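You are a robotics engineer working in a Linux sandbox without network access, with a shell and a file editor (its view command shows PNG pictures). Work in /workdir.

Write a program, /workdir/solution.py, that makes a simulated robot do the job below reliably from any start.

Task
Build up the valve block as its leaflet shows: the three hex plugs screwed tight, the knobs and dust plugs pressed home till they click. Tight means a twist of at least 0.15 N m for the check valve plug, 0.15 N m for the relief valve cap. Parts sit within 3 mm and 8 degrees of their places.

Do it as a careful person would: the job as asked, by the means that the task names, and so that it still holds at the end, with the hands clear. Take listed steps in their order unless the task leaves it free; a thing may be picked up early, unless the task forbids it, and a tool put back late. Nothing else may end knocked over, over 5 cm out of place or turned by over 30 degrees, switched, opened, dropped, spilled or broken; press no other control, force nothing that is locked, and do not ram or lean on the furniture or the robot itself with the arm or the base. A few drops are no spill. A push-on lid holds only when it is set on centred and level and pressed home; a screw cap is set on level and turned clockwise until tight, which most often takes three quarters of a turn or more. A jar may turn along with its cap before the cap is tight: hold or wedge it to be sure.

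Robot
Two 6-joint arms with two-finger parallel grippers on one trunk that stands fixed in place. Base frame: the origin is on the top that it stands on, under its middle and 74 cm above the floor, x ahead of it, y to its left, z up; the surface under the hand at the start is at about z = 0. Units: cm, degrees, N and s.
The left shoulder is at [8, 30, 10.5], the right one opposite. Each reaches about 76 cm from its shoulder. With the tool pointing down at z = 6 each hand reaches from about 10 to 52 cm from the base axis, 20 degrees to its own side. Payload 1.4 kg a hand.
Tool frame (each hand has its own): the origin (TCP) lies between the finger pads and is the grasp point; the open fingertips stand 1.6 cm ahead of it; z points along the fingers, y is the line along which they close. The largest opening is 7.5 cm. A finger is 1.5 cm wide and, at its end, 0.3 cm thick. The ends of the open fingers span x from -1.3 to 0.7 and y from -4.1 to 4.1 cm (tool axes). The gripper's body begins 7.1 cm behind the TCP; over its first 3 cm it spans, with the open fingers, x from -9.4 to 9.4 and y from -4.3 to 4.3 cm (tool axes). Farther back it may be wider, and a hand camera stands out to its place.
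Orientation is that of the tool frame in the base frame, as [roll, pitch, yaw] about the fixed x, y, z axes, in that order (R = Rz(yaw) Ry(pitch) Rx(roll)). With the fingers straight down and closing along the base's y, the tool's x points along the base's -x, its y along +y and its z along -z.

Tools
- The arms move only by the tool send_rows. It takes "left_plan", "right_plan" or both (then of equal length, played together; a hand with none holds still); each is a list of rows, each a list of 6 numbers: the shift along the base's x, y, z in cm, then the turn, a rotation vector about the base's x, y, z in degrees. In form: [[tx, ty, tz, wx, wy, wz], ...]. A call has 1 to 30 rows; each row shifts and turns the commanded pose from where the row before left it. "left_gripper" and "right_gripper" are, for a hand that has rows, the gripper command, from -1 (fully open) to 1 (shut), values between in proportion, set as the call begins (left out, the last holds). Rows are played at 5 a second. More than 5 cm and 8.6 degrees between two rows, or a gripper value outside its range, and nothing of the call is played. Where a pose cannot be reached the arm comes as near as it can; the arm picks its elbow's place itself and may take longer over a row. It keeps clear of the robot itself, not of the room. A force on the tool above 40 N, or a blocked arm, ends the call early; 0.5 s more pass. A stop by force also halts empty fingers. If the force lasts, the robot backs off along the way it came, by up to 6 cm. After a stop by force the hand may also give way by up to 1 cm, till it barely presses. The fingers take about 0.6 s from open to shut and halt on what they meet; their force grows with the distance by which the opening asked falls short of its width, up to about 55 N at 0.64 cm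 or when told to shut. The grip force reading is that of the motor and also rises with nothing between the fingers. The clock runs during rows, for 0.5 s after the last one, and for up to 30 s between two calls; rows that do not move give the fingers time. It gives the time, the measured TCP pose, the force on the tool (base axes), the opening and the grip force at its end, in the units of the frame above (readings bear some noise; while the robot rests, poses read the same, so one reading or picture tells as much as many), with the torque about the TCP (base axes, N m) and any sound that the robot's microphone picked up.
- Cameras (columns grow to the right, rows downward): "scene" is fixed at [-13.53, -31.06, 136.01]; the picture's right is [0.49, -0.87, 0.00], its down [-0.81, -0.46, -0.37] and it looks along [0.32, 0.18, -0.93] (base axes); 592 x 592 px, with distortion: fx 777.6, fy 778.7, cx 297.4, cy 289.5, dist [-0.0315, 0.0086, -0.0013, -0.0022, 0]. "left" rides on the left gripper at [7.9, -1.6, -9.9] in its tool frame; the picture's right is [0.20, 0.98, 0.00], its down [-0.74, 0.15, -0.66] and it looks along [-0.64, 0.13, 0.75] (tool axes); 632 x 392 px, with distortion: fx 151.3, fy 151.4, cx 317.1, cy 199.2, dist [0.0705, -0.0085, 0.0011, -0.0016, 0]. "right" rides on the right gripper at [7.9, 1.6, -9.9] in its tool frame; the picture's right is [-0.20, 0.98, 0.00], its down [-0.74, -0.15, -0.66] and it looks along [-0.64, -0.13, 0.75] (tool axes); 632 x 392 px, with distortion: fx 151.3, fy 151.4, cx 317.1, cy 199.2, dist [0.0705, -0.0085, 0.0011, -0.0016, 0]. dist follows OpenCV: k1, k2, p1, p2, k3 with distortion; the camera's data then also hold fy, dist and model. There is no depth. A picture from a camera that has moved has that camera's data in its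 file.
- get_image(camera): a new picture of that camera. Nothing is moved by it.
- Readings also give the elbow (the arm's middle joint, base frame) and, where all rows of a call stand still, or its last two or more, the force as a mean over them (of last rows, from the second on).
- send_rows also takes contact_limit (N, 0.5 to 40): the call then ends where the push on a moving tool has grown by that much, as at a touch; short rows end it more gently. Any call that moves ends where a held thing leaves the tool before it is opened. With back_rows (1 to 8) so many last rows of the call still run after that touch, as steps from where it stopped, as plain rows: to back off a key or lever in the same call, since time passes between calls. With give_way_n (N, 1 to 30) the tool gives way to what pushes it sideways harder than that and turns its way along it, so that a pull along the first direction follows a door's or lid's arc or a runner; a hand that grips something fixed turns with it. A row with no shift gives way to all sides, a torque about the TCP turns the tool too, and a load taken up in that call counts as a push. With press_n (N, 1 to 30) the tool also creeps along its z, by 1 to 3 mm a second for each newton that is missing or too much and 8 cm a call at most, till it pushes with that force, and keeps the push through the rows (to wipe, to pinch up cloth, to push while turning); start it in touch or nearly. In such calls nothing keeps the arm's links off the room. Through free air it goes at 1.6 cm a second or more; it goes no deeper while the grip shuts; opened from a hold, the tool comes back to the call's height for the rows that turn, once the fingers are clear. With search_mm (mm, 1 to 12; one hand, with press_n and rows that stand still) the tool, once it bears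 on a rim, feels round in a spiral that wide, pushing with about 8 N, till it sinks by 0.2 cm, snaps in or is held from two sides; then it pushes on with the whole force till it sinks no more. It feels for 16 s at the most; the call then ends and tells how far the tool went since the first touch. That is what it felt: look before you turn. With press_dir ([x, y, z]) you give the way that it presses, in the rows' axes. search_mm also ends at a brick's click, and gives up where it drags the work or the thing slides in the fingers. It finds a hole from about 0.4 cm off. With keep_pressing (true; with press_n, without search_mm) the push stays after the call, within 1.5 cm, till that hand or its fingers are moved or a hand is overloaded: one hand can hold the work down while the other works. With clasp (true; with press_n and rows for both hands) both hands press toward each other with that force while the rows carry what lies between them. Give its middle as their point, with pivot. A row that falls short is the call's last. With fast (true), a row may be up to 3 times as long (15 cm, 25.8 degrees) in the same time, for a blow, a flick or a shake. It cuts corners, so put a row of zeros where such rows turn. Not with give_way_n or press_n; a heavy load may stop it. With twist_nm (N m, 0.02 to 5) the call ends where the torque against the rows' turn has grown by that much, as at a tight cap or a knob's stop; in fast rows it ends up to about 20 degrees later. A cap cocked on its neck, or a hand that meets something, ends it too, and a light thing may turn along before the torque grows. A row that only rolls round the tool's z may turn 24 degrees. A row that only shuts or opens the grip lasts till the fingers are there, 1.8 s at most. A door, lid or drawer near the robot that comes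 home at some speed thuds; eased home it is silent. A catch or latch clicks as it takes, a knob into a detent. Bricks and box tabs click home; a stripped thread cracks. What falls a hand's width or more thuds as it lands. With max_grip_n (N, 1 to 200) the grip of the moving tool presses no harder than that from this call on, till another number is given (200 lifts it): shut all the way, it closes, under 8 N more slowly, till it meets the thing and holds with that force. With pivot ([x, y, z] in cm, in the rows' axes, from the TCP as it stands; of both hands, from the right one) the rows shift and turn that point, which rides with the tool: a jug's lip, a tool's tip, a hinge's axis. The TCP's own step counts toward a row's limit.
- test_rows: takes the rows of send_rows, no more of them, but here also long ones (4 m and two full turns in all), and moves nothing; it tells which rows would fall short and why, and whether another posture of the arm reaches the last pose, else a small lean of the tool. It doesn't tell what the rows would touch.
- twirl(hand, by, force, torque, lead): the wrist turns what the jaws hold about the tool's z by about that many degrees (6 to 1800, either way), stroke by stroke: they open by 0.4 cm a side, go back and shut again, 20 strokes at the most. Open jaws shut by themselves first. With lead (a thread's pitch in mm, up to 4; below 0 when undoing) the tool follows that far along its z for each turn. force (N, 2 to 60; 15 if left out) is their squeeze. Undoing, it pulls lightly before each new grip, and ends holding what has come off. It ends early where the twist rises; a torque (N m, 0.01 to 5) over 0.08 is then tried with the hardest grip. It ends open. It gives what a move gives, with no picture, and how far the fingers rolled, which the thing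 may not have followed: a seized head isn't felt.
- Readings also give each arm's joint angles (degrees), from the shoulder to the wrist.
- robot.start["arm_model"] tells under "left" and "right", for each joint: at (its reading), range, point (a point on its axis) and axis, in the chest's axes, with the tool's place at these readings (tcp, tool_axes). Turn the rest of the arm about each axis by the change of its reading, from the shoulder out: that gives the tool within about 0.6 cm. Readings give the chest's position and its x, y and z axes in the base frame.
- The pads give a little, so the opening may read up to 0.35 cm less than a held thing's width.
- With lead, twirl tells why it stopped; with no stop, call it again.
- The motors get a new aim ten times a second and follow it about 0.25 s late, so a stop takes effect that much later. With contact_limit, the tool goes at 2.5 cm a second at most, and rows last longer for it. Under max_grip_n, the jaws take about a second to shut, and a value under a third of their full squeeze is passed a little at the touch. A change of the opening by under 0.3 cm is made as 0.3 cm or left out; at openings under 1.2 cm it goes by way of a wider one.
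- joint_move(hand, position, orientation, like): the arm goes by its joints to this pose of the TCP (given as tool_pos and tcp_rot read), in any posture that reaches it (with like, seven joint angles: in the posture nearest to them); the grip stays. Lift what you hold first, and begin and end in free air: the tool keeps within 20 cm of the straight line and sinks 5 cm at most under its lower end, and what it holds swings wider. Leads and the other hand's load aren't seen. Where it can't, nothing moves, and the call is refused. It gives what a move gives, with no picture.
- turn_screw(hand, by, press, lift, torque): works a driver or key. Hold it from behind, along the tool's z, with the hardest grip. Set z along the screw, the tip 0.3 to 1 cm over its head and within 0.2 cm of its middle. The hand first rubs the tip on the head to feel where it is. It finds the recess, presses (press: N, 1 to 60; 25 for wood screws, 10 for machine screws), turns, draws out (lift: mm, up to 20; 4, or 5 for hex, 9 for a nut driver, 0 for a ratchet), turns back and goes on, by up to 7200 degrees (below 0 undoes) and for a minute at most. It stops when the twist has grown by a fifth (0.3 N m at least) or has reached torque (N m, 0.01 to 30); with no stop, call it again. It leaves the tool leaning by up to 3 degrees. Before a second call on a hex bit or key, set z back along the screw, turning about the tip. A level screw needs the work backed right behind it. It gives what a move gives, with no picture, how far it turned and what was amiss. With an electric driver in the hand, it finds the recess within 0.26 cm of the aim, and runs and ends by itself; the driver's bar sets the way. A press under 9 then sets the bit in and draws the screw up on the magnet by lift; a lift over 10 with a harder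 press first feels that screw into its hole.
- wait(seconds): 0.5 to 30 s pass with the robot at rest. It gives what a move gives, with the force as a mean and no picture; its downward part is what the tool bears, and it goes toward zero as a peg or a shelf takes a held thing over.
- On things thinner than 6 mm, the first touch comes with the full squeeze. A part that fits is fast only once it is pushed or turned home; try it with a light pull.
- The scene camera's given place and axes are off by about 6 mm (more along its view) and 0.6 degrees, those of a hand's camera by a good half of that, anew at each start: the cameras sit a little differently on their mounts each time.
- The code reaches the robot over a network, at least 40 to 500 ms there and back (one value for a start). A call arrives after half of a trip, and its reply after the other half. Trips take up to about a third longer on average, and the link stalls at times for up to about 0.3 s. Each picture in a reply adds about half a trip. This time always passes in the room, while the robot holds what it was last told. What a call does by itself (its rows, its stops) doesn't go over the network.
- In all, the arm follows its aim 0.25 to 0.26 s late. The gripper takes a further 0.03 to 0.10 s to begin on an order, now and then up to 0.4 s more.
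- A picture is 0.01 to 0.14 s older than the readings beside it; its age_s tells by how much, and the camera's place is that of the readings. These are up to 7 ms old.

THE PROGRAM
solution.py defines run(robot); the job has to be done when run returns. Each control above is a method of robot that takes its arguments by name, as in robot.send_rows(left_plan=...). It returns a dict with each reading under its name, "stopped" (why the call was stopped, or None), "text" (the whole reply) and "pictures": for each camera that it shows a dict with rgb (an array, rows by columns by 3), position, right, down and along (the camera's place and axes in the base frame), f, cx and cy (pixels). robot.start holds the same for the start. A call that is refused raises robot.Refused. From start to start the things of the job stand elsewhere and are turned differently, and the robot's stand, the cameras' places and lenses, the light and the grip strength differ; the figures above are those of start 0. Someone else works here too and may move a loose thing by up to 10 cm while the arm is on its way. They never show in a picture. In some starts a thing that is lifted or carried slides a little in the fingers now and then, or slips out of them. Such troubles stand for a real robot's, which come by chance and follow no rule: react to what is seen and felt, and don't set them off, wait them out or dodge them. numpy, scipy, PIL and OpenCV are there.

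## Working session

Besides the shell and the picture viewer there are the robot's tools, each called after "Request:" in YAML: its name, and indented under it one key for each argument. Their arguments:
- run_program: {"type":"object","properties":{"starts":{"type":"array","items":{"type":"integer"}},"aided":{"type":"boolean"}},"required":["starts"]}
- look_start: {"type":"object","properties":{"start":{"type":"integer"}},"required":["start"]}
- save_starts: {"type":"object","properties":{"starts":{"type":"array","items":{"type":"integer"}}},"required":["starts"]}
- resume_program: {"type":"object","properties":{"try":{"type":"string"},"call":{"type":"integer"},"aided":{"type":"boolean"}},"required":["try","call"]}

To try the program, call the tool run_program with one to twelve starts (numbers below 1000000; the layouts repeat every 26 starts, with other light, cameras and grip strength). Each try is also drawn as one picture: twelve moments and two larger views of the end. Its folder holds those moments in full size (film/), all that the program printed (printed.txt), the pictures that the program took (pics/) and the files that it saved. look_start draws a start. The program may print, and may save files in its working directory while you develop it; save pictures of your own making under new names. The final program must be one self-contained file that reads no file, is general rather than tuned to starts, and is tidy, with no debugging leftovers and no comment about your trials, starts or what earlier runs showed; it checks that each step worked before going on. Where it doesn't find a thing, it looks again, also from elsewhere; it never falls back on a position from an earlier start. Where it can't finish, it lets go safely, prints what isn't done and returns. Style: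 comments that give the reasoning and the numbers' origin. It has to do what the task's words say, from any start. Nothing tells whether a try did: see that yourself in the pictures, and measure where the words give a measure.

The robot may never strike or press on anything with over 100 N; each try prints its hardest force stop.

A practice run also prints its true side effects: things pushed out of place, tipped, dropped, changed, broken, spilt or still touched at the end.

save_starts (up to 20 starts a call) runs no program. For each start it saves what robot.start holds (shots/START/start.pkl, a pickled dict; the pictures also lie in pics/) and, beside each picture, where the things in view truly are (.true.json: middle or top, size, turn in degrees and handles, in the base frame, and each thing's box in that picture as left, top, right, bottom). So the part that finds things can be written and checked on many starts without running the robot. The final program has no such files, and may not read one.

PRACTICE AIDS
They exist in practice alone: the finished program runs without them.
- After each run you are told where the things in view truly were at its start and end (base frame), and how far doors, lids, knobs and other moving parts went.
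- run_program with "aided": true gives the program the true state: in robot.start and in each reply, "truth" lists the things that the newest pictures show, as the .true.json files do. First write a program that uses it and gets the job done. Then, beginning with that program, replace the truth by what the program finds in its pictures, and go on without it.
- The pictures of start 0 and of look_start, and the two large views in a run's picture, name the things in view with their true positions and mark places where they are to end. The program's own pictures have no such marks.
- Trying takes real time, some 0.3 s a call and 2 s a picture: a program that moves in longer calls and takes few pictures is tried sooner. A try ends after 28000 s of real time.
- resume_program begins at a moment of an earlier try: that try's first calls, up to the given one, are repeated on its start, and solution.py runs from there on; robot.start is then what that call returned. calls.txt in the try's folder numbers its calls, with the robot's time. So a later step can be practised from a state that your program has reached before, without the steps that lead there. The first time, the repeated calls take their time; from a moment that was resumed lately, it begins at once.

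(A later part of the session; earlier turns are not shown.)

```bash
cd /workdir && cat src/10_base.py src/20_arm.py
```

```text
"""Builds up the valve block in the order of its leaflet.

Units are cm, degrees and N. A pose is a position and a rotation matrix in the base frame.
"""
import copy
import re
from collections import namedtuple
from contextlib import suppress
from functools import cache, partial
from itertools import product

import cv2
import numpy as np
from scipy.ndimage import map_coordinates
from scipy.optimize import least_squares, linear_sum_assignment
from scipy.sparse.csgraph import dijkstra
from scipy.spatial.transform import Rotation

UP = np.array([0.0, 0.0, 1.0])
DOWN = np.diag([-1.0, 1.0, -1.0])  # fingers straight down, closing along the base's y


class Trouble(Exception):
    """A step did not work; the caller may look again and try anew."""


class Dropped(Trouble):
    """A held part has left the fingers."""


# A fit that is left without data, as by a blocked view, is a reason to look again as well.
SETBACKS = (Trouble, ValueError, IndexError, cv2.error)


def turn(vector):
    """Rotation matrices of rotation vectors in degrees (any leading shape)."""
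    vector = np.asarray(vector, float)
    flat = Rotation.from_rotvec(vector.reshape(-1, 3), degrees=True).as_matrix()
    return flat.reshape(vector.shape[:-1] + (3, 3))


def turn_of(matrix):
    """Rotation vectors in degrees of rotation matrices (any leading shape)."""
    flat = Rotation.from_matrix(matrix.reshape(-1, 3, 3)).as_rotvec(degrees=True)
    return flat.reshape(matrix.shape[:-2] + (3,))


def norm(vector):
    return np.linalg.norm(vector, axis=-1)


def unit(vector):
    return vector / (norm(vector)[..., None] + 1e-12)


def apply(matrix, vector):
    return (matrix @ np.asarray(vector, float)[..., None])[..., 0]


def transposed(matrix):
    return np.swapaxes(matrix, -1, -2)


def circle(count):
    angle = np.arange(count) * 2 * np.pi / count
    return np.c_[np.cos(angle), np.sin(angle), np.zeros(count)]


def ramp(value, low, high):
    return np.clip((value - low) / (high - low), 0, 1)


def sample(image, pixels):
    return map_coordinates(image, [pixels[..., 1], pixels[..., 0]], order=1, mode="nearest")


class View:
    """A picture with its lens and its camera's pose."""

    # The hand lens's polynomial folds back beyond this squared radius, which is just
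    # outside the picture's corners.
    FOLD = 6.5

    def __init__(self, picture):
        self.rgb = np.ascontiguousarray(picture["rgb"])
        self.eye = np.array(picture["position"], float)
        axes = np.array([picture["right"], picture["down"], picture["along"]], float).T
        self.axes = Rotation.from_matrix(axes).as_matrix()
        self.focal = np.array([picture["f"], picture.get("fy", picture["f"])], float)
        self.centre = np.array([picture["cx"], picture["cy"]], float)
        self.lens = np.array(picture.get("dist", np.zeros(5)), float)
        self.size = np.array(self.rgb.shape[1::-1])
        self.up = UP
        self.cache = {}

    def moved(self, step, pivot):
        """The same picture with the camera shifted by step[:3] and turned by step[3:]."""
        other, spin = copy.copy(self), turn(step[3:])
        other.axes = spin @ self.axes
        other.eye = pivot + spin @ (self.eye - pivot) + step[:3]
        return other

    def _bend(self, x, y):
        k1, k2, p1, p2, k3 = self.lens
        r2 = np.minimum(x * x + y * y, self.FOLD)
        gain = 1 + r2 * (k1 + r2 * (k2 + r2 * k3))
        x, y = np.clip(x, -3, 3), np.clip(y, -3, 3)
        return gain, 2 * p1 * x * y + p2 * (r2 + 2 * x * x), p1 * (r2 + 2 * y * y) + 2 * p2 * x * y

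    def pixel(self, points):
        local = (np.asarray(points, float) - self.eye) @ self.axes
        depth = np.maximum(local[..., 2], 0.05)
        x, y = local[..., 0] / depth, local[..., 1] / depth
        gain, dx, dy = self._bend(x, y)
        return np.stack([x * gain + dx, y * gain + dy], -1) * self.focal + self.centre

    def ray(self, pixels):
        bent = (np.asarray(pixels, float) - self.centre) / self.focal
        x, y = bent[..., 0], bent[..., 1]
        for _ in range(10):
            gain, dx, dy = self._bend(x, y)
            x, y = (bent[..., 0] - dx) / gain, (bent[..., 1] - dy) / gain
        return unit(np.stack([x, y, np.ones_like(x)], -1) @ self.axes.T)

    def ground(self, pixels, height):
        """Where the pixels' rays meet the level plane at that height."""
        ray = self.ray(pixels)
        return self.eye + ray * ((height - self.eye[2]) / np.minimum(ray[..., 2], -1e-3))[..., None]

    def holds(self, points, border=4):
        pixels = self.pixel(points)
        ahead = (np.asarray(points) - self.eye) @ self.axes[:, 2] > 1
        return ahead & ((pixels >= border) & (pixels < self.size - 1 - border)).all(-1)
# ---------------------------------------------------------------------------------------------
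# The hand and the arm
# ---------------------------------------------------------------------------------------------

TIP = 1.6  # the fingertips stand this far ahead of the TCP
WIDE = 7.5  # the largest opening
# A finger's shape, measured in pictures of the hand: tool z, back edge x, thickness.
# Its front edge is straight.
FINGER = np.array([
    [1.6, -0.45, 0.21], [0.5, -1.35, 0.39], [-0.5, -2.22, 0.53], [-1.5, -3.09, 0.74],
    [-3.0, -4.5, 1.34], [-4.3, -6.4, 1.84], [-5.5, -9.4, 2.6], [-7.0, -9.4, 2.8]])
FRONT = 0.66


def finger_at(z):
    """Back edge and thickness of a finger at that tool z."""
    return (np.interp(-z, -FINGER[:, 0], FINGER[:, 1]), np.interp(-z, -FINGER[:, 0], FINGER[:, 2]))


def fingertips(opening):
    """The corners with which the fingertips touch, in the tool frame."""
    return np.array([[x, sign * (opening / 2 + 0.1), TIP + 0.15]
                     for x in (FRONT, FINGER[0, 1]) for sign in (-1, 1)])


@cache
def hand_balls(side):
    """Balls that fill the shut hand: x, y, z, radius, and the share of the opening added to y.

    The fingertips touch 0.15 cm before they seem to. Away from them the balls are padded, as
    the hand's lean is known less well there.
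    """
    fingers = []
    for z in (TIP, 1.1, 0.4, -0.3, -1.1, -2.0, -3.0, -4.2, -5.6):
        back, thick = finger_at(z)
        radius = max(thick / 2, 0.15)
        count = int(np.clip((FRONT - back) / (0.5 + radius), 2, 5)) + 1
        for x, sign in product(np.linspace(FRONT - radius, back + radius, count), (-1, 1)):
            fingers.append([x, sign * radius, z, radius + 0.04 * (TIP - z), sign / 2])
    body = [[x, y, -8.0, 1.7] for x in (-0.4, -3.0, -5.8, -8.4) for y in (-3.5, 0, 3.5)]
    body += [[-4.4, 0, -11.5, 3.5], [-4.4, 0, -15.0, 3.5], [-8.0, 0, -9.8, 2.2]]
    body += [[7.9, -1.6 * side, -10.5, 2.1], [4.8, -1.1 * side, -11.2, 1.2],
             [2.0, -0.6 * side, -11.4, 1.2]]  # the camera and its stalk
    return np.array(fingers + [ball + [0] for ball in body])


class Arm:
    """One arm: its kinematics, and moves that make up for its soft, sticky joints.

    Joint angles here are the true ones: the motors' readings plus offsets found by camera.
    """

    # A link comes to rest this far short of its command (degrees, measured on free moves).
    # Most of that is friction, which the motor's reading shows; the backlash it does not show.
    PLAY = np.array([0.45, 0.85, 0.97, 0.68, 0.73, 0.62])
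    LEADS = np.array([PLAY, -PLAY])  # what commands add to rising and to falling angles
    BACKLASH = np.array([0.14, 0.01, 0.04, 0.04, 0.1, 0.06])
    STIFFNESS = np.array([80.0, 80, 80, 10, 10, 10])  # N m a radian, from torque and trail
    FRICTION = 7.5  # N: the most that the force reads in free air; of that, 2.5 N are upward
    LEVER = 15.0  # cm that weigh as much as a radian in the inverse kinematics

    def __init__(self, robot, hand):
        self.robot, self.hand = robot, hand
        self.side = 1 if hand == "left" else -1
        model = robot.start["arm_model"][hand]
        self.used = [i for i, (low, high) in enumerate(model["range"]) if high > low]
        chest = np.array(robot.start["chest position"])
        self.rest = np.array(model["at"])[self.used]
        self.limits = np.array(model["range"])[self.used]
        self.points = np.array(model["point"])[self.used] + chest
        self.spindles = unit(np.array(model["axis"])[self.used])
        self.crosses = np.array([np.cross(np.eye(3), axis) for axis in self.spindles])
        self.rest_point = np.array(model["tcp"]) + chest
        self.rest_axes = Rotation.from_matrix(np.array(model["tool_axes"]).T).as_matrix()
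        self.base = self.points[0] * [1, 1, 0]
        # In this posture the arm is folded over its own foot, out of the other's way.
        self.home = np.array([-18.0 * self.side - 12, -25, 100, 80, 90, 0])
        self.offsets = np.zeros(6)
        self.shift = np.zeros(3)  # of the whole arm, in the base frame
        self.local = np.zeros(3)  # the part of that shift which holds only where the hand is now
        self.mount = np.zeros(6)  # the camera's shift and turn off its nominal mount
        self.motors = self.rest.copy()
        self.load, self.held_width = None, 0.0  # the part in the fingers, posed in the tool frame
        self.heard = ""
        self.orders = {}  # what the next call is to set
        self.snags = []  # postures in which something unforeseen has held it up
        self.read(robot.start)
        self.command = self.raw.copy()  # the commanded pose, as joint angles
        self.leads = self.LEADS.copy()
        self.lens = View(robot.start["pictures"][hand])
        self.given_axes = self.read_axes.T @ self.lens.axes
        # The mount as the robot's description gives it.
        self.nominal_eye = np.array([7.9, -1.62 * self.side, -9.91])

    # -- kinematics

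    def chain(self, joints):
        """The TCP's pose and each joint's point and axis, for any stack of joint angles."""
        angle = np.radians(np.asarray(joints, float) - self.rest)[..., None, None]
        spin = np.broadcast_to(np.eye(3), angle.shape[:-3] + (3, 3))
        shift = np.broadcast_to(self.shift, angle.shape[:-3] + (3,))
        points, axes = [], []
        for i, (point, cross) in enumerate(zip(self.points, self.crosses)):
            points.append(spin @ point + shift)
            axes.append(spin @ self.spindles[i])
            part = angle[..., i, :, :]
            spin = spin @ (np.eye(3) + np.sin(part) * cross + (1 - np.cos(part)) * (cross @ cross))
            shift = points[-1] - spin @ point
        return (spin @ self.rest_point + shift, spin @ self.rest_axes,
                np.stack(points, -2), np.stack(axes, -2))

    def pose(self, joints=None):
        return self.chain(self.joints if joints is None else joints)[:2]

    @property
    def joints(self):
        return self.motors + self.offsets

    def solve(self, point, axes, seed=None, margin=2.5, rounds=14):
        """Joint angles for poses (any stack), and whether each pose is reached.

        The margin to the joints' ends leaves room for the play that commands add.
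        """
        point, axes = np.asarray(point, float), np.asarray(axes, float)
        shape = np.broadcast_shapes(point.shape[:-1], axes.shape[:-2])
        low, high = self.limits.T + self.offsets + np.array([[margin], [-margin]])
        if seed is None:
            seed = self._seed(np.broadcast_to(point, shape + (3,)), axes)
        joints = np.broadcast_to(seed, shape + (6,)).copy()
        for count in range(rounds + 1):
            now, now_axes, points, spindles = self.chain(joints)
            twist = np.radians(turn_of(axes @ transposed(now_axes))) * self.LEVER
            error = np.concatenate([point - now, twist], -1)
            if count == rounds or norm(error).max() < 0.002:
                break
            rows = np.concatenate([np.cross(spindles, now[..., None, :] - points),
                                   spindles * self.LEVER], -1)
            step = np.degrees(np.linalg.solve(rows @ transposed(rows) + 0.2 * np.eye(6),
                                              rows @ error[..., None])[..., 0])
            step *= np.minimum(1, 30 / (np.abs(step).max(-1, keepdims=True) + 1e-9))
            joints = np.clip(joints + step, low, high)
        return joints, norm(error) < 0.03

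    def _seed(self, point, axes):
        """The rest posture, swung toward the wrist's place and rolled to the wanted heading."""
        wrist = point + apply(axes, self.rest_axes.T @ (self.points[4] * [0, 0, 1]
                              + self.points[5] * [1, 1, 0] - self.rest_point)) - self.base
        swing = np.degrees(np.arctan2(wrist[..., 1], wrist[..., 0]))
        change = axes @ self.rest_axes.T
        heading = np.degrees(np.arctan2(change[..., 1, 0] - change[..., 0, 1],
                                        change[..., 0, 0] + change[..., 1, 1]))
        seed = np.broadcast_to(self.rest, swing.shape + (6,)).copy()
        seed[..., 0] += swing * np.sign(self.spindles[0, 2])
        seed[..., 5] += ((heading - swing + 180) % 360 - 180) * np.sign(self.spindles[5, 2])
        return seed

    def balls(self, joints, opening, load=None):
        """Centres and radii of balls that fill the hand, its load, the wrist and the forearm."""
        point, axes, points, _ = self.chain(joints)
        local = hand_balls(self.side)
        if load is not None:
            local = np.vstack([local, np.pad(load.balls(), [(0, 0), (0, 1)])])
        spread = np.multiply.outer(opening, local[:, 4:]) * axes[..., None, :, 1]
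        centres = point[..., None, :] + local[:, :3] @ transposed(axes) + spread
        elbow, wrist = points[..., 2, :], points[..., 3, :]
        links = np.stack([points[..., 4, :], wrist, (2 * wrist + elbow) / 3,
                          (wrist + 2 * elbow) / 3, elbow], -2)
        return np.concatenate([centres, links], -2), np.r_[local[:, 3], 4.5, 5.5, 4.0, 4.0, 5.5]

    def own_gap(self, joints):
        """How far the hand is from where the robot stops it short of its own body.

        The robot's padded shapes, as fitted to the answers of test_rows; good to 0.7 cm.
        """
        point, axes, points, _ = self.chain(joints)
        balls = np.array([[8.5, -2.0 * self.side, -12.0, 2.8], [-9.0, 0, -17.5, 2.5]] + [
            [x, sign * y, z, radius] for sign in (-1, 1) for x, y, z, radius in (
                (-0.6, 5.2, -6.1, 2.9), (-7.2, 4.5, -6.1, 3.5), (-0.4, 3.6, -0.7, 2.8))])
        centres = point[..., None, :] + balls[:, :3] @ transposed(axes)
        gaps = []
        rods = [(points[..., 1, None, :], points[..., 2, None, :], 3.5),
                (np.array([-0.6, 0, 0]), np.array([-0.6, 0, 4.7]), 4.3)]
        for base in (self.base, self.base * [1, -1, 1]):
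            rods.append((base + [0, -7, 4.2], base + [0, 7, 4.2], 3.1))
        for start, end, radius in rods:
            share = ((centres - start) * (end - start)).sum(-1) / norm(end - start) ** 2
            nearest = start + np.clip(share, 0, 1)[..., None] * (end - start)
            gaps.append((norm(centres - nearest) - radius - balls[:, 3]).min(-1))
        return np.min(gaps, axis=0)

    @property
    def folded(self):
        return np.abs(self.joints - self.home).max() < 6

    def bulk(self, joints=None):
        """A few big balls round the whole arm, for the other arm to avoid."""
        point, axes, points, _ = self.chain(self.joints if joints is None else joints)
        hand = point + np.array([[-1, 0, -2], [-5, 0, -7], [-4.4, 0, -14], [7, 0, -10.5]]) @ axes.T
        share = np.linspace(0, 1, 6)[:, None]
        links = [points[i] + share * (points[i + 1] - points[i]) for i in (1, 2)]
        foot = self.base + [[0, 0, 1], [0, 0, 5]]
        return np.vstack([hand, foot] + links), np.r_[5.5, 6.5, 5, 3, np.full(14, 5.0)]

    # -- readings and pictures

    def read(self, reply):
        self.reply = reply
        self.width = reply[self.hand + "_width"]
        self.force = np.array(reply[self.hand + "_wrist_force"])
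        self.heard += reply.get("heard") or ""
        self.read_axes = Rotation.from_euler("xyz", reply[self.hand + "_tcp_rot"],
                                             degrees=True).as_matrix()
        # The TCP's reading has finer digits than the joints' readings.
        seed = np.array(reply[self.hand + "_joint angles"])[self.used]
        self.raw = self.solve(reply[self.hand + "_tool_pos"] + self.shift, self.read_axes, seed,
                              margin=-20, rounds=3)[0]
        self.motors = np.clip(self.motors, self.raw - self.BACKLASH, self.raw + self.BACKLASH)

    def correct(self, error):
        """Takes in that the hand is really that far from where it was thought to be."""
        self.shift, self.local = self.shift + error, self.local + error

    def camera(self, joints, mount=None):
        """The hand camera's pose at these joint angles."""
        mount = self.mount if mount is None else mount
        point, axes = self.pose(joints)
        eye = self.nominal_eye + self.given_axes @ mount[:3]
        return point + axes @ eye, axes @ self.given_axes @ turn(mount[3:])

    def view_from(self, joints):
        """A view without a picture, to work out what the camera would see from there."""
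        view = copy.copy(self.lens)
        view.eye, view.axes = self.camera(joints)
        return view

    def in_tool(self, view, mount=None):
        """The same picture with the camera posed in the tool frame."""
        mount = self.mount if mount is None else mount
        local = copy.copy(view)
        local.eye = self.nominal_eye + self.given_axes @ mount[:3]
        local.axes = self.given_axes @ turn(mount[3:])
        local.up = self.pose()[1][2]
        return local

    def picture(self):
        view = View(self.robot.get_image(camera=self.hand)["pictures"][self.hand])
        # The wrist creeps on after a move; the picture's own axes tell how far.
        _, axes, _, spindles = self.chain(self.raw)
        creep = turn_of(view.axes @ (axes @ self.given_axes).T)
        self.raw[3:] += np.linalg.lstsq(spindles[3:].T, creep, rcond=0.05)[0]
        self.motors = np.clip(self.motors, self.raw - self.BACKLASH, self.raw + self.BACKLASH)
        view.arm, view.motors, view.opening = self, self.motors.copy(), self.width
        view.eye, view.axes = self.camera(self.joints)
        return view

    # -- moves

    def send(self, rows, opening=None, **options):
        if opening is not None:
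            options[self.hand + "_gripper"] = float(np.clip(1 - 2 * opening / WIDE, -1, 1))
        options[self.hand + "_plan"] = [[round(float(v), 4) for v in row] for row in rows]
        try:
            self.read(self.robot.send_rows(**options, **self.orders))
            self.orders = {}
        except self.robot.Refused as refusal:
            raise Trouble(f"the robot refused a move: {refusal}") from refusal
        if self.reply["stopped"]:  # the robot then takes the measured pose as its command
            self.command = self.raw.copy()
        if self.load is not None and ("left the tool" in (self.reply["stopped"] or "")
                                      or self.width < 0.4 * self.held_width):
            raise Dropped(f"the {self.load.kind.name} has left the fingers")
        return self.reply

    def hold(self, rows, opening=None):
        self.send(np.zeros((rows, 6)), opening)

    def shut(self, squeeze, opening=0.0):
        self.orders = dict(max_grip_n=squeeze)
        self.hold(7, opening)

    def let_go(self, opening):
        """Opens the fingers. Rubber would spring out of a firm grip, so that is eased first."""
        eased = self.load is not None and self.load.kind in RINGS
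        self.load = None
        if eased:
            self.shut(2)
        self.hold(4, opening)
        self.orders = dict(max_grip_n=200)  # lifts the limit, but only once the fingers are off

    def rows_through(self, commands):
        """Rows that lead from the commanded pose through these commanded joint angles."""
        points, axes = self.pose(np.vstack([self.command, commands]))
        return np.c_[np.diff(points, axis=0), turn_of(axes[1:] @ transposed(axes[:-1]))]

    def follow(self, path, speed=20.0, rest=2, opening=None, free=True, **options):
        """Goes through these joint angles at up to that speed (cm/s).

        Each joint is commanded past its goal by its lead, the way it is going. A free move,
        which is to touch nothing, shows what the leads are in that posture. Tells whether the
        hand got there.
        """
        path, commands = np.vstack([self.joints, path]), [self.command]
        far = np.abs(path[-1] - path[0]).max() > 8
        if far:  # what was learnt here says little about there
            self.leads = 0.4 * self.leads + 0.6 * self.LEADS
        for start, goal in zip(path, path[1:]):
            heading = np.sign(goal - start) * (np.abs(goal - start) > 0.04)
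            lead = np.choose(heading.astype(int), [self.leads.mean(0), *self.leads], mode="wrap")
            count = self.row_count(start, goal, min(speed / 5, 3.6), 6.0)
            aims = np.clip(np.linspace(start, goal, count + 1)[1:] - self.offsets + lead,
                           *(self.limits.T + [[0.3], [-0.3]]))
            count = self.row_count(commands[-1], aims[0], 4.8, 8.4)  # a row's limits: 5 and 8.6
            commands += [*np.linspace(commands[-1], aims[0], count + 1)[1:], *aims[1:]]
        commands, short = commands[1:] + commands[-1:] * rest, False
        while commands and not short:
            batch, commands = commands[:30], commands[30:]
            rows, self.command = self.rows_through(batch), batch[-1]
            if self.send(rows, opening, **options)["stopped"]:
                return False
            short = "out of reach" in self.reply["text"]
        if short:  # the robot has taken its command back to what it can reach
            self.command = np.clip(self.command, self.motors - self.PLAY, self.motors + self.PLAY)
        if short or free and norm(self.force) > self.FRICTION + 2 * far:  # more while it moves
            return norm(self.pose()[0] - self.pose(goal)[0]) < (0.9 if short and far else 0.5)
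        if free and far and rest:
            self.check_command(heading * (np.abs(goal - start) > 2))
        if free and rest >= 3:
            self.learn(heading, heading * (self.joints - start) > 0.03)
        return True

    def row_count(self, start, goal, shift, swing):
        """How many rows of at most that shift and swing lead from one posture to another."""
        points, axes = self.pose(np.linspace(start, goal, 9))
        return 1 + int(8 * max(norm(np.diff(points, axis=0)).max() / shift,
                               norm(turn_of(axes[1:] @ transposed(axes[:-1]))).max() / swing))

    def check_command(self, heading):
        """Sets the reckoned command right by how the joints trail it after a long move.

        Rows are only steps, and under load the robot may ease its command without telling.
        Up to 0.6 cm of a mismatch is more likely the ripple of the joints' friction.
        """
        trail = self.command - self.motors
        excess = trail - np.where(heading, heading * self.PLAY, trail.clip(-self.PLAY, self.PLAY))
        mismatch = norm(self.pose(self.command)[0] - self.pose(self.command - excess)[0])
        self.command = self.command - excess * (0.12 + 0.78 * ramp(mismatch, 0.6, 1.3))

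    def learn(self, heading, moved):
        """Takes how far the joints trail now as their leads; one that stuck needs more."""
        trail = self.command - self.motors
        for leads, sign in zip(self.leads, (1, -1)):
            leads += (heading == sign) * np.where(moved, 0.7 * (trail - leads), 0.12 * sign)
        # The dead band cannot be much narrower or wider than it usually is, nor far off.
        excess = self.leads[0] - self.leads[1]
        excess -= np.clip(excess, 1.2 * self.PLAY, 3.2 * self.PLAY)
        self.leads += excess * [-1 * (heading < 0), 1 * (heading > 0)]
        self.leads = np.clip(self.leads, self.LEADS - 1.3, self.LEADS + 1.3)

    def line(self, point, axes, seed=None):
        """Joint angles along the straight way to a pose, or None where it leaves the reach."""
        seed = self.joints if seed is None else seed
        start, start_axes = self.pose(seed)
        swing = turn_of(axes @ start_axes.T)
        count = int(max(norm(point - start) / 1.5, norm(swing) / 10)) + 1
        share = np.arange(1, count + 1)[:, None] / count
        path, reached = self.solve(start + share * (point - start),
                                   turn(share * swing) @ start_axes, seed, margin=0.8)
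        return path if reached.all() else None

    def slide(self, point, axes, **options):
        path = self.line(point, axes)
        if path is None:
            raise Trouble("the pose is out of reach")
        return self.follow(path, **options)

    def miss(self, point, axes, spot):
        """How far a spot of the tool is from where that pose puts it, and the angle left."""
        now, now_axes = self.pose()
        return point + axes @ spot - now - now_axes @ spot, norm(turn_of(axes @ now_axes.T))

    def rise(self, height):
        """Goes up by that much along the fingers' faces, or as far as the reach allows."""
        point, axes = self.pose()
        way = unit(UP - axes[2, 1] * axes[:, 1])
        for share in (1, 0.7, 0.4):
            path = self.line(point + share * height * way, axes)
            if path is not None:
                return self.follow(path, speed=6.0, rest=2, free=False)
        return False

    def feel(self, step, depth, firm=False):
        """Goes down by steps till something bears the tool; gives the pose at that touch.

        Friction can feign a light touch, so a firm one has to last through one more step.
        """
        (point, axes), touch = self.pose(), None
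        for drop in np.arange(step, depth + 1.2, step):
            before = self.pose()[0][2]
            if touch is None and before < point[2] - depth:
                break
            self.slide(point - drop * UP, axes, speed=3.0, rest=2, free=False)
            stuck = before - self.pose()[0][2] < 0.4 * step
            if self.force[2] <= (3.5 if stuck else self.FRICTION):
                touch = None
            elif firm and touch is None and self.force[2] < 9:
                touch = self.pose()
            else:
                return touch or self.pose()
        return touch

    def push(self, joints, force):
        """Presses straight down from that posture, by bending each joint for its own share."""
        point, _, points, spindles = self.chain(joints)
        torques = np.cross(spindles, point - points) @ (-force * UP) / 100
        return self.follow([joints + np.degrees(torques / self.STIFFNESS)], speed=3.0, free=False)

    def settle(self, point, axes, within=0.07, spot=(0, 0, TIP), height=0.25):
        """Brings a spot of the tool onto the vertical through where that pose puts it.

        The last tenths of a millimetre are made with the wrist alone, whose lever is short.
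        """
        spot = np.asarray(spot, float)
        for _ in range(6):
            off, angle = self.miss(point, axes, spot)
            if norm(off[:2]) > 0.35 or abs(off[2]) > height or angle > 2:
                moved = self.slide(point, axes, speed=5.0, rest=3)
            elif norm(off[:2]) > within:
                now, now_axes, points, spindles = self.chain(self.joints)
                ease = np.array([0.25, 0.05, 0.05, 1.0, 1.0, 0.3])
                pull = np.cross(spindles, now + now_axes @ spot - points)[:, :2].T * ease
                step = np.degrees(ease * (np.linalg.pinv(pull) @ off[:2]))
                moved = self.follow([self.joints + step], rest=3)
            else:
                return True
            if not moved:
                break
        return False

    def can_reach(self, path, slack=0.6, sink=0.6):
        """Whether the robot lets the hand pass these postures, with room round the last one.

        It knows best where it would meet its own body, so it is asked wherever that is near.
        """
        path = np.asarray(path)
        point, axes = self.pose(path[-1])
        around = self.solve(point + slack * circle(4) - sink * UP, axes, path[-1], margin=0)[0]
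        path = np.vstack([path, around])
        if self.own_gap(path).min() > 1.6:
            return True
        way_there = np.linspace(self.joints, path[0], 6)[1:-1]
        rows = self.rows_through(np.vstack([way_there, path]) - self.offsets)
        text = self.robot.test_rows(**{self.hand + "_plan": rows.round(3).tolist()})["text"]
        short = re.findall(r"\d+", text.split("(")[0]) if "fall short" in text else []
        return all(int(row) <= len(way_there) for row in short)
```

```bash
cd /workdir && cat src/55_find.py
```

```text
# ---------------------------------------------------------------------------------------------
# Finding the trays, the leaflet and the loose parts
# ---------------------------------------------------------------------------------------------

GREYS = ("steel", "black", "rubber")
SPOOL_HOLE = np.array([8.7, 0.0, 0.0])  # in a tray's frame
PEGS = [np.array([x, y, 0.0]) for x in (-8.7, 2.9) for y in (6.2, -6.2)]


def alike(first, second):
    """Whether two colours can be taken for each other."""
    return first == second or {first, second} <= set(GREYS)


def best_of(find):
    return max(find.values(), key=lambda part: part.gain)


def bench_tint(views, block):
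    """The bare bench's hue in one camera's views, taken before and behind the block."""
    spots = block.point([[x, y, -TOP] for x in (-15, -13, -11, 10, 12, 14) for y in range(-14, 15, 2)])
    samples = []
    for view in views:
        pixels = view.pixel(spots[view.holds(spots)])
        samples.append(lookup(log_colours(view.rgb), pixels[lookup(view.hidden, pixels) == 0]))
    return np.median(np.vstack(samples), axis=0)[:2]


class Plan:
    """A colour map of all views, laid on a level plane and seen from above."""

    STEP = 0.4

    def __init__(self, room, views, colour, height):
        self.corner = np.array([4.0, room.block.origin[1] - 50])
        x, y = np.meshgrid(np.arange(0, 58, self.STEP), np.arange(0, 120, self.STEP))
        points = np.stack([x + self.corner[0], y + self.corner[1], np.full(x.shape, height)], -1)
        total, self.weight = np.zeros(x.shape), np.zeros(x.shape)
        for view in views:
            way = points - view.eye
            pixels = view.pixel(points)
            seen = (view.holds(points) & (lookup(view.hidden, pixels) == 0)
                    & ~room.behind_block(view.eye, points, 0.3))
            weight = seen * (way[..., 2] * 400 / norm(way) ** 3) ** 2
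            total += weight * lookup(colour_map(view, colour), pixels)
            self.weight += weight
        self.values = total / (self.weight + 1e-9)

    def best_fit(self, points, signs, low, high, headings):
        """The place and heading at which the map is high at some points and low at the others."""
        signed = np.where(self.weight > 0.003, self.values - 0.5, 0).astype(np.float32)
        first, last = ((np.array(end) - self.corner) / self.STEP for end in (low, high))
        best = (-np.inf,)
        for heading in headings:
            cells = np.round((points @ turn([0, 0, heading]).T)[:, :2] / self.STEP).astype(int)
            half = np.abs(cells).max(0)
            kernel = np.zeros(2 * half[::-1] + 1, np.float32)
            np.add.at(kernel, tuple((cells + half).T[::-1]), signs)
            score = cv2.filter2D(signed, -1, kernel, borderType=cv2.BORDER_CONSTANT)
            score = score[int(first[1]):int(last[1]), int(first[0]):int(last[0])]
            cell = np.array(np.unravel_index(score.argmax(), score.shape)[::-1]) + first.astype(int)
            best = max(best, (score.max() / len(points), *(cell * self.STEP + self.corner), heading))
        return best[1:]


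def tray_outline(half):
    outline = Outline()
    for side in (0, 1):
        normal, along = np.eye(3)[side], np.eye(3)[1 - side]
        run = np.linspace(-1, 1, 30)[:, None] * (half[1 - side] - 0.6) * along + TRAY_TOP * UP
        for sign in (-1, 1):
            outline.add(run + sign * half[side] * normal, along, sign * normal, "wood")
    return outline


def fit_tray(views, half, place):
    """A tray as a box, its edges fitted to all views from a rough place (x, y, heading)."""
    outline, place = tray_outline(half), np.array(place, float)

    def posed(trial):
        return outline.posed(np.r_[trial[:2], 0], turn([0, 0, trial[2]]))

    for reach in (6, 3, 2):
        now, edges = posed(place), []
        for view in views:
            found, normal, contrast = now.search(view, reach)
            use = (view.holds(now.points) & (lookup(view.hidden, found) == 0) & (contrast > 0.06)
                   & (norm(now.points - view.eye) < 36))
            if use.any():
                edges.append((view, use, found[use], normal[use]))

        def misfit(trial):
            points = posed(trial).points
            return np.concatenate([(trial - place) * 0.3] + [
                ((view.pixel(points[use]) - found) * normal).sum(1)
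                for view, use, found, normal in edges])

        place = least_squares(misfit, place, loss="cauchy", f_scale=reach / 3).x
    return np.r_[place[:2], 0], turn([0, 0, place[2]]), half


def find_furniture(room, views):
    """Puts the three trays and the two leaflets into the room."""
    y = room.block.origin[1]
    wood, trays = Plan(room, views, "wood", TRAY_TOP), []
    for half, low, high in ((TRAY_HALF, 15, 36), (TRAY_HALF, -40, -15), (KIT_HALF, 46, 62)):
        outline = tray_outline(half)
        gaps = np.array([-2.0, -1.2, -0.4, 0.4, 1.2, 2.0])
        points = outline.points + gaps[:, None, None] * outline.outward
        place = wood.best_fit(points.reshape(-1, 3), np.repeat(-np.sign(gaps), len(outline.points)),
                              (18, y + low), (44, y + high), np.arange(-24, 25, 2))
        trays.append(fit_tray(views, half, place))
    room.trays, (middle, axes, half) = trays[:2], trays[2]
    # The other kit's parts are low along its near side, with tall shafts farther off.
    room.kit = [trays[2], (middle, axes, np.r_[half[:2] - 0.7, 4.0]),
                (middle + axes @ [0, 7, 0], axes, np.array([half[0], 6.0, 10.5]))]
    gaps = np.array([-2.0, -1.2, -0.4, 0.4, 1.2, 2.0])
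    foot = np.array([[gap, side, 0] for gap in gaps for side in np.linspace(-20.5, 20.5, 60)])
    place = Plan(room, views, "pale", 0.0).best_fit(foot, np.sign(foot[:, 0]), (38, y - 14),
                                                    (58, y + 14), np.arange(-16, 17, 1))
    room.leaflets = [room.board(*place, 22.0), room.board(middle[0] + 15, middle[1] + 22, 0, 26.0)]
    room.surveyed = True


class Finder:
    """Keeps the room's list of loose parts true to the pictures.

    A find is a spot where something lies, with the best reading of it for each kind it may be.
    """

    def __init__(self, room):
        self.room = room
        self.finds = []
        self.loose = {kind: kind.count for kind in KINDS}
        self.blanks = []  # spots at which the fingers have got nothing
        self.emptied = []  # spots from which a spool has been taken

    def blanks_at(self, part):
        return sum(norm(part.centre - spot) < 1.5 for spot in self.blanks)

    def share_out(self):
        """Gives the kinds that are still loose to the finds that they fit best."""
        slots = [kind for kind, count in self.loose.items() for _ in range(count)]
        worth = np.array([[find[kind].gain * find[kind].match if kind in find else 0
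                           for kind in slots] for find in self.finds], float)
        worth = worth.reshape(len(self.finds), len(slots))
        for row, find in zip(worth, self.finds):
            row *= 0.5 ** self.blanks_at(best_of(find))
        self.room.parts = [self.finds[i][slots[j]] for i, j
                           in zip(*linear_sum_assignment(worth, maximize=True)) if worth[i, j] > 0]

    def patches(self, views, centre, level, colour, half, most=3, skip=None):
        """Cuts of the views that show a place best, with what cannot be told there blanked."""
        grey = colour in GREYS and level < TOP - 0.5
        probes = centre + np.vstack([np.zeros(3), 0.7 * circle(6)])
        worth = []
        for view in views:
            way = centre - view.eye
            if norm(way) < 40 and view.holds(centre, 3):
                clear = 1 - self.room.unclear(view, probes, level, grey).mean()
                if clear > 0.5:
                    worth.append((clear / norm(way), view))
        patches = []
        for _, view in sorted(worth, key=lambda pair: -pair[0])[:most]:
            patch = Patch(view, centre, half, 0.12)
            coarse = self.room.unclear(view, patch.points[::2, ::2], level, grey)
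            patch.known *= 1 - cv2.resize(coarse.astype(np.float32), patch.known.shape)
            for part in self.room.parts + self.room.tall():
                way = part.centre - view.eye
                near = norm(np.cross(unit(way), patch.ray)) * patch.range < half + part.kind.length
                if part is not skip and near and (alike(part.kind.colour, colour)
                                                  or norm(way) < patch.range):
                    patch.hide(part)
            patches.append(patch)
        return patches

    def identify(self, views, spot, level, kinds, skip=None):
        """For each of these kinds that may lie at a spot, the pose that fits the views best."""
        half = max(np.hypot(kind.length / 2, kind.radius) for kind in kinds) + 0.6
        patches = self.patches(views, np.r_[spot[:2], level + 1.1], level, kinds[0].colour, half,
                               skip=skip)
        find, shifts = {}, square(1.0, 0.1)
        # Parts mostly stand upright, so in far views any other pose has to fit clearly better.
        handicap = 0.96 if sum(patch.range < 21 for patch in patches) > 2 else 0.93

        def ranked(kind, axes, patches):
            parts = [Part(kind, np.r_[spot[:2], level + kind.depth(axis)], axis) for axis in axes]
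            parts = [best_place(patches, part, shifts, True) for part in parts]
            return sorted(parts, key=lambda part: -part.gain * (part.axis[2] > 0.99 or handicap))

        for kind in kinds if patches else ():
            likely = [part.axis for part in ranked(kind, kind.resting_axes(), patches[:2])[:6]]
            pose, *rivals = ranked(kind, likely + [UP] * (0 in kind.rests), patches)
            if abs(pose.axis[2]) < 0.99:
                pose = ranked(kind, turn(np.outer(range(-15, 16, 5), UP)) @ pose.axis, patches)[0]
            part = best_place(patches, pose, square(0.3, 0.1))
            part.doubtful = any(rival.gain > 0.87 * pose.gain for rival in rivals
                                if abs(rival.axis[2] - part.axis[2]) > 0.1)
            if self.room.bears(part):
                find[kind] = part
        best = max([part.gain for part in find.values()], default=0)
        return {kind: part for kind, part in find.items()
                if part.gain > 0.6 * best and part.match > max(kind.least, 0.2)}

    def locate(self, views, part, reach=1.0, most=3):
        """A part whose height and axis are known, at the level shift that fits the views best."""
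        half = np.hypot(part.kind.length / 2, part.kind.radius) + 0.3
        patches = self.patches(views, part.centre, self.room.level(part.centre), part.kind.colour,
                               half, most, part)
        if not patches:
            return Part(part.kind, part.centre, part.axis)
        return best_place(patches, part, square(reach, reach / 15))

    def shows(self, view, part):
        """Whether nothing keeps a view from showing a part that lies there."""
        return bool(self.patches([view], part.centre, self.room.level(part.centre),
                                 part.kind.colour, 0.0, skip=part))

    def missing(self, kind, match=0.0):
        """How many loose parts of a kind have not been found, with a match above that."""
        return self.loose[kind] - sum(part.kind is kind and part.match > match
                                      for part in self.room.parts)

    def forget(self, part):
        self.finds = [find for find in self.finds if part not in find.values()]
        self.share_out()

    def find_hole(self, knob, views):
        """Tips a knob to where a view shows its hole, the only mark on it; tells if one does.

        The hole is darker than the ball beside it and inward of it, also when it is seen at the
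        very rim. Its brightness is lower by a logarithm of 0.4 to 1.5, a shadow's by less.
        """
        level, options = self.room.level(knob.centre), [(0.42, None)]
        aside = square(1.0, 0.04)[:, :2]
        aside = aside[(norm(aside) < 0.985) & (norm(aside) > 0.01), None]
        facing = np.sqrt(1 - norm(aside) ** 2)[..., None]
        beside, inward = circle(8)[:, :1] * unit(aside) @ [[0, 1], [-1, 0]], circle(8)[:, 1:2]
        hole = KNOB.waist * aside + 0.22 * (beside - inward * facing * unit(aside))
        ball = (KNOB.waist * aside + 0.68 * beside - inward * (0.3 + 0.38 * facing) * unit(aside))
        ball = (ball * np.minimum(1, KNOB.waist / norm(ball))[..., None])[:, :5]
        for patch in self.patches(views, knob.centre, level, "black", 2.0, 6, knob):
            middle = best_place([patch], knob, square(0.8, 0.1)).at(KNOB.waist)
            light = log_colours(patch.cut(patch.view.rgb))[..., 2]
            inner, outer = (sample(light, patch.project(middle + spots @ patch.plane))
                            for spots in (hole, ball))
            depth = np.sort(outer, 1)[:, :2].mean(1) - inner.mean(1)
            if patch.range < 28:
                options.append((depth.max(),
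                                (facing * patch.ray - aside @ patch.plane)[depth.argmax(), 0]))
        axis = max(options, key=lambda option: option[0])[1]
        if axis is not None:
            knob.tip(axis)
            if not knob.perched:
                knob.centre[2], knob.perched = level + KNOB.depth(axis), True
        return axis is not None

    def recheck(self, part, views):
        """What fresh views make of a known part: the part anew, or None where it is gone.

        It is placed as the first view shows it. One view alone can only put it in doubt.
        """
        old = next(find for find in self.finds if part in find.values())
        level, known = part.foot if part.views else self.room.level(part.centre), views + part.views
        if part.perched:
            found = self.locate(views, part)
            found.perched = True
            find = {part.kind: found} if found.seen else {}
        else:
            kinds = [kind for kind in self.wanted() if alike(kind.colour, part.kind.colour)]
            kinds = list(dict.fromkeys([part.kind] + kinds))
            find = self.identify(views, part.centre, level, kinds, part)
            if find and norm((best_of(find).centre - part.centre)[:2]) < 0.8 and part.views:
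                find = self.identify(known, part.centre, level, kinds, part)
            else:
                known = views
        # A spool mirrors its tray so well that only the fingers can tell that it is gone.
        hidden = part.kind is SPOOL and part.perched and self.blanks_at(part) < 2
        if not find and (len(views) == 1 or hidden):
            part.doubtful = True
            return part
        self.finds = [other for other in self.finds if other is not old] + [find] * bool(find)
        self.share_out()
        for fresh in find.values():
            if fresh in self.room.parts:
                if fresh.kind is KNOB:
                    fresh.doubtful = not self.find_hole(fresh, known)
                found = self.locate(views[:1], fresh, 0.6)
                fresh.centre = found.centre if found.seen else fresh.centre
                return fresh
        return None

    def in_hand(self, arm, view, reach=0.7):
        """The held part as the hand's own camera shows it.

        Between the pads it cannot be off to the side. Its height was felt, so a shift across
        the line of sight is more likely a level one.
        """
        held, kind, axes = arm.load, arm.load.kind, arm.pose()[1]
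        patch = Patch(arm.in_tool(view), held.centre, np.hypot(kind.length / 2, kind.radius), 0.08)
        patch.known *= 1 - patch.cut(np.float32(hand_mask(arm, arm.width, 1)))
        way = unit((axes @ np.cross(patch.ray, [0, 1, 0]) * [8, 8, 1]) @ axes * [1, 0, 1])
        shifts = (square(reach, 0.03) @ axes if kind in RINGS
                  else np.outer(np.arange(-reach, reach + 0.01, 0.02), way))
        return best_place([patch], held, shifts)

    def sticks_out(self, view, kind, bore, radius):
        """Whether a part's colour shows round a bore's opening, and not only down in it."""
        for patch in self.patches([view], bore, TOP, kind.colour, 1.5):
            rim = bore + (radius + 0.05) * circle(20)
            outside = patch.known * (1 - patch.shrunk(patch.paint(patch.canvas(), rim, 100)))
            return (patch.cut(colour_map(view, kind.colour)) * outside > 0.55).sum() > 9
        return False

    def seeds(self, view, levels):
        """Spots (colour, place, level) at which the view shows something of a part's size."""
        # Grey parts would merge with the block and the leaflet where they show next to them.
        rays = view.ray(np.stack(np.meshgrid(*(np.arange(0.5, size, 2) for size in view.size)), -1))
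        boxes = self.room.leaflets + self.room.body() * (TOP not in levels)
        grey = np.any([meets_box(view.eye, rays, np.inf, middle, axes, half + 0.25)
                       for middle, axes, half in boxes], axis=0)
        grey = cv2.resize(np.uint8(grey), view.size, interpolation=cv2.INTER_NEAREST)
        for colour in ("red", "blue", "green", "yellow", "black", "steel"):
            mask = np.uint8((colour_map(view, colour) > 0.55)
                            & (view.hidden + grey * (colour in GREYS) == 0))
            _, _, stats, centres = cv2.connectedComponentsWithStats(mask)
            for area, pixel in zip(stats[1:, cv2.CC_STAT_AREA], centres[1:]):
                if not 8 <= area < 4000:
                    continue
                rays = view.ray(pixel + np.array([[0, 0], [1, 0], [0, 1]]))
                solid = norm(np.cross(rays[1] - rays[0], rays[2] - rays[0]))
                for level in levels:
                    spot = view.ground(pixel, level + 1.1)
                    size = area * solid * norm(spot - view.eye) ** 2
                    if (0.35 < size < 18 and norm(spot - view.eye) < 36 and spot[0] > -2
                            and level in self.room.level(spot + 1.3 * circle(6))
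                            and not self.off_limits(spot)
                            and not self.room.unclear(view, spot[None], level, colour in GREYS)[0]):
                        yield colour, spot, level

    def off_limits(self, spot):
        return any(box_distance(spot * [1, 1, 0], *box) < 0
                   for box in self.room.kit[:1] + self.room.leaflets)

    def explained(self, view, colour, spot):
        """Whether a sure find of that colour lies on the view's ray through a spot."""
        ray = unit(spot - view.eye)
        known = [part for part in map(best_of, self.finds) if part.match > part.kind.sure]
        for part in known + self.room.fitted:
            aside = norm(np.cross(part.balls()[:, :3] - view.eye, ray)).min()
            if alike(part.kind.colour, colour) and aside < part.kind.radius + 0.2:
                return True
        return False

    def wanted(self):
        """The kinds that may lie about. Spools and O-rings leave their trays only by accident."""
        return [kind for kind in KINDS if self.loose[kind] > sum(
            part.kind is kind and part.perched and not self.blanks_at(part)
            for part in self.room.parts)]

    def discover(self, views, levels=(0.0, FOOT_HALF[2], TRAY_TOP), wanted=None):
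        """Adds the things that the views show and the list does not hold yet."""
        wanted, tried = wanted or self.wanted(), []
        for view in views:
            for colour, spot, level in self.seeds(view, levels):
                kinds = [kind for kind in wanted if alike(kind.colour, colour)]
                if kinds and not self.explained(view, colour, spot) and not any(
                        norm(spot - entry[2]) < 0.7 and alike(colour, entry[1]) for entry in tried):
                    tried.append((view, colour, spot, self.identify(views, spot, level, kinds)))
        tried = [entry for entry in tried if entry[3]]
        tried.sort(key=lambda entry: -best_of(entry[3]).gain * best_of(entry[3]).match)
        for view, colour, spot, find in tried:
            if not self.explained(view, colour, spot):
                near = [other for other in self.finds if best_of(find).clashes(best_of(other))]
                if near:  # another reading of what lies there
                    near[0].update({**find, **near[0]})
                else:
                    self.finds.append(find)
        self.share_out()

    def look_in_trays(self, views, thorough):
        """Spools stand in a hole of their tray, and O-rings hang on its pegs.

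        After a thorough look, a spool counts as there even unseen: it is too tall to overlook.
        """
        places = [(SPOOL, SPOOL_HOLE, 0.6)] + [(kind, peg, 2.6) for peg in PEGS for kind in RINGS]
        for (middle, axes, _), (kind, place, foot) in product(self.room.trays, places):
            part = Part(kind, middle + axes @ place + (foot + kind.length / 2) * UP)
            if any(norm(part.centre - spot) < 1.5 for spot in self.emptied + [
                    find[kind].centre for find in self.finds if kind in find]):
                continue
            found = self.locate(views, part, 0.8) if kind in self.wanted() else part
            if found.match > max(kind.least, 0.15):
                part = found
            elif kind is SPOOL and thorough:
                part.gain = part.match = 0.15
            if part.match:
                part.perched = True
                self.finds.append({kind: part})
        self.share_out()
```

```bash
cd /workdir/dev && cat n.sh calls.py ed.py; W=220 ./n.sh 38 278 415 500
```

```text
#!/bin/bash
# n.sh run start from to  : notes between calls
awk -v a=$3 -v b=$4 '{c=substr($1,2)+0} c>=a&&c<=b' /workdir/runs/$(printf %03d $1)_start$2/notes.txt | grep -v SNAP | sed -E 's/ +/ /g; s/(plan_grip).*-> /\1 /; s/(take) grip\([^)]*\)/\1/; s/(recheck) <[^>]*>/\1/; s/ [0-9]+s\]/]/' | cut -c1-${W:-190}
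from lib import *
import sys
def calls(rn,a,b):
    r=Run(rn)
    for i in range(a-1,b):
        n,k,q=r.log[i]
        if n!='send_rows': print(i+1,n); continue
        h='left' if 'left_plan' in k else 'right'; rows=np.array(k[h+'_plan'])
        print(i+1,h[0],len(rows),'sum',rows.sum(0).round(1),{x.replace(h+'_',''):round(y,2) for x,y in k.items() if 'plan' not in x},'pos',np.array(q[h+'_tool_pos']),'rot',np.round(q[h+'_tcp_rot']),'F',np.round(q[h+'_wrist_force']),'w',q[h+'_width'],(q['stopped'] or '')[:20],q.get('heard') or '')
if __name__=='__main__': calls((int(sys.argv[1]),int(sys.argv[2])),int(sys.argv[3]),int(sys.argv[4]))
def edit(path,*pairs):
    path=path if path.startswith('/') else __import__('glob').glob('/workdir/src/'+path+'*')[0]
    s=open(path).read()
    for p in pairs:
        if len(p)==2:
            a,b=p; assert s.count(a)==1,(path,a,s.count(a)); s=s.replace(a,b)
        else:
            a,z,b=p; assert s.count(a)==1,(path,a,s.count(a)); i=s.index(a); j=s.index(z,i+1) if z else len(s); s=s[:i]+b+s[j:]
    open(path,'w').write(s)
[421 p76] is_tight left -> True | (0.56, 3.01)
[424 p77] tighten [relief valve cap +0.0] -> True | pic77 no truth
[424 p77] fit [relief valve cap +0.0] -> None | pic77 no truth
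[424 p77] FIT [check valve plug +6.6] cpu 69
[427 p78] recheck pic78 -> <check valve plug [12.55 15.83 1.35] t0 g7.5 m0.74> | truth-belief [-0.15 -0.03 0.05] tilt 0
[435 p78] touch grip(left tilt 0 op 4.2 direct True askew False risk 0.0 left 0 q [ 63. -13. 138. 55. 90. 13.]) -> -0.43476534010511275 | 
[437 p79] look <check valve plug [12.3 15.96 1.35] t0 g6.5 m0.63> shift [-0.05 0. 0. ] truth-belief [ 0.1 -0.16 0.05] tilt 0
[441 p80] in_hand left pic80 -> <check valve plug [0.07 0. 2.06] t180 g4.4 m0.53> | shift [0.1 0. 0.01]
[441 p80] take <check valve plug [12.3 15.96 1.35] t0 g7.5 m0.74> pic78 -> None | pic80 w 3.01 truth-belief(tool) [-0.2 -0.14 0.37] tilt 0
[444 p81] hover left [check valve plug +6.6] -> | pic81 w 3.01 truth-belief(tool) [ 0.01 -0.07 0.26] tilt 0 local [ 0.01 -0.07 -0.07]
[448 p81] height -0.27 [23.46 6.68 6.23] [0.8, -1.5, 10.7] 
[451 p81] height -0.17 [23.68 6.4 6.33] [2.0, -0.7, 11.2] 
[455 p81] height -0.49 [23.33 6.8 6.01] [1.0, -1.4, 9.3] 
[460 p81] height -0.18 [23.89 6.41 6.32] [1.2, -3.0, 10.5] 
[464 p81] height -0.38 [23.41 6.62 6.12] [1.0, -1.3, 10.5] 
[470 p81] height -0.04 [23.97 5.95 6.46] [1.7, -1.9, 11.6] 
[473 p81] height -0.4 [23.44 6.72 6.1 ] [0.7, -1.7, 10.3] 
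[476 p81] height -0.21 [23.94 6.44 6.29] [0.9, -2.4, 11.9] 
[479 p81] height -0.65 [23.17 6.82 5.85] [1.1, -2.0, 4.3] 
[479 p81] lower left [check valve plug +6.6] -> None | 
[485 p82] !! tighten Trouble something keeps the fingers from the check valve plug's head
[485 p82] RECOVER
[486 p82] STOP left None ["left hand out of reach, approached as far as the arm can: row 1 (row 1: the arm can't take that pose from this posture; short by 0.0 cm and 3.0 degrees)"]
[487 p82] FIT [check valve plug +6.6] cpu 72
[491 p83] !! tighten Trouble something keeps the fingers from the check valve plug's head
[491 p83] RECOVER
[493 p83] FIT [check valve plug +6.6] cpu 72
[497 p84] !! tighten Trouble something keeps the fingers from the check valve plug's head
[497 p84] RECOVER
[499 p84] FIT [check valve plug +6.6] cpu 72
```

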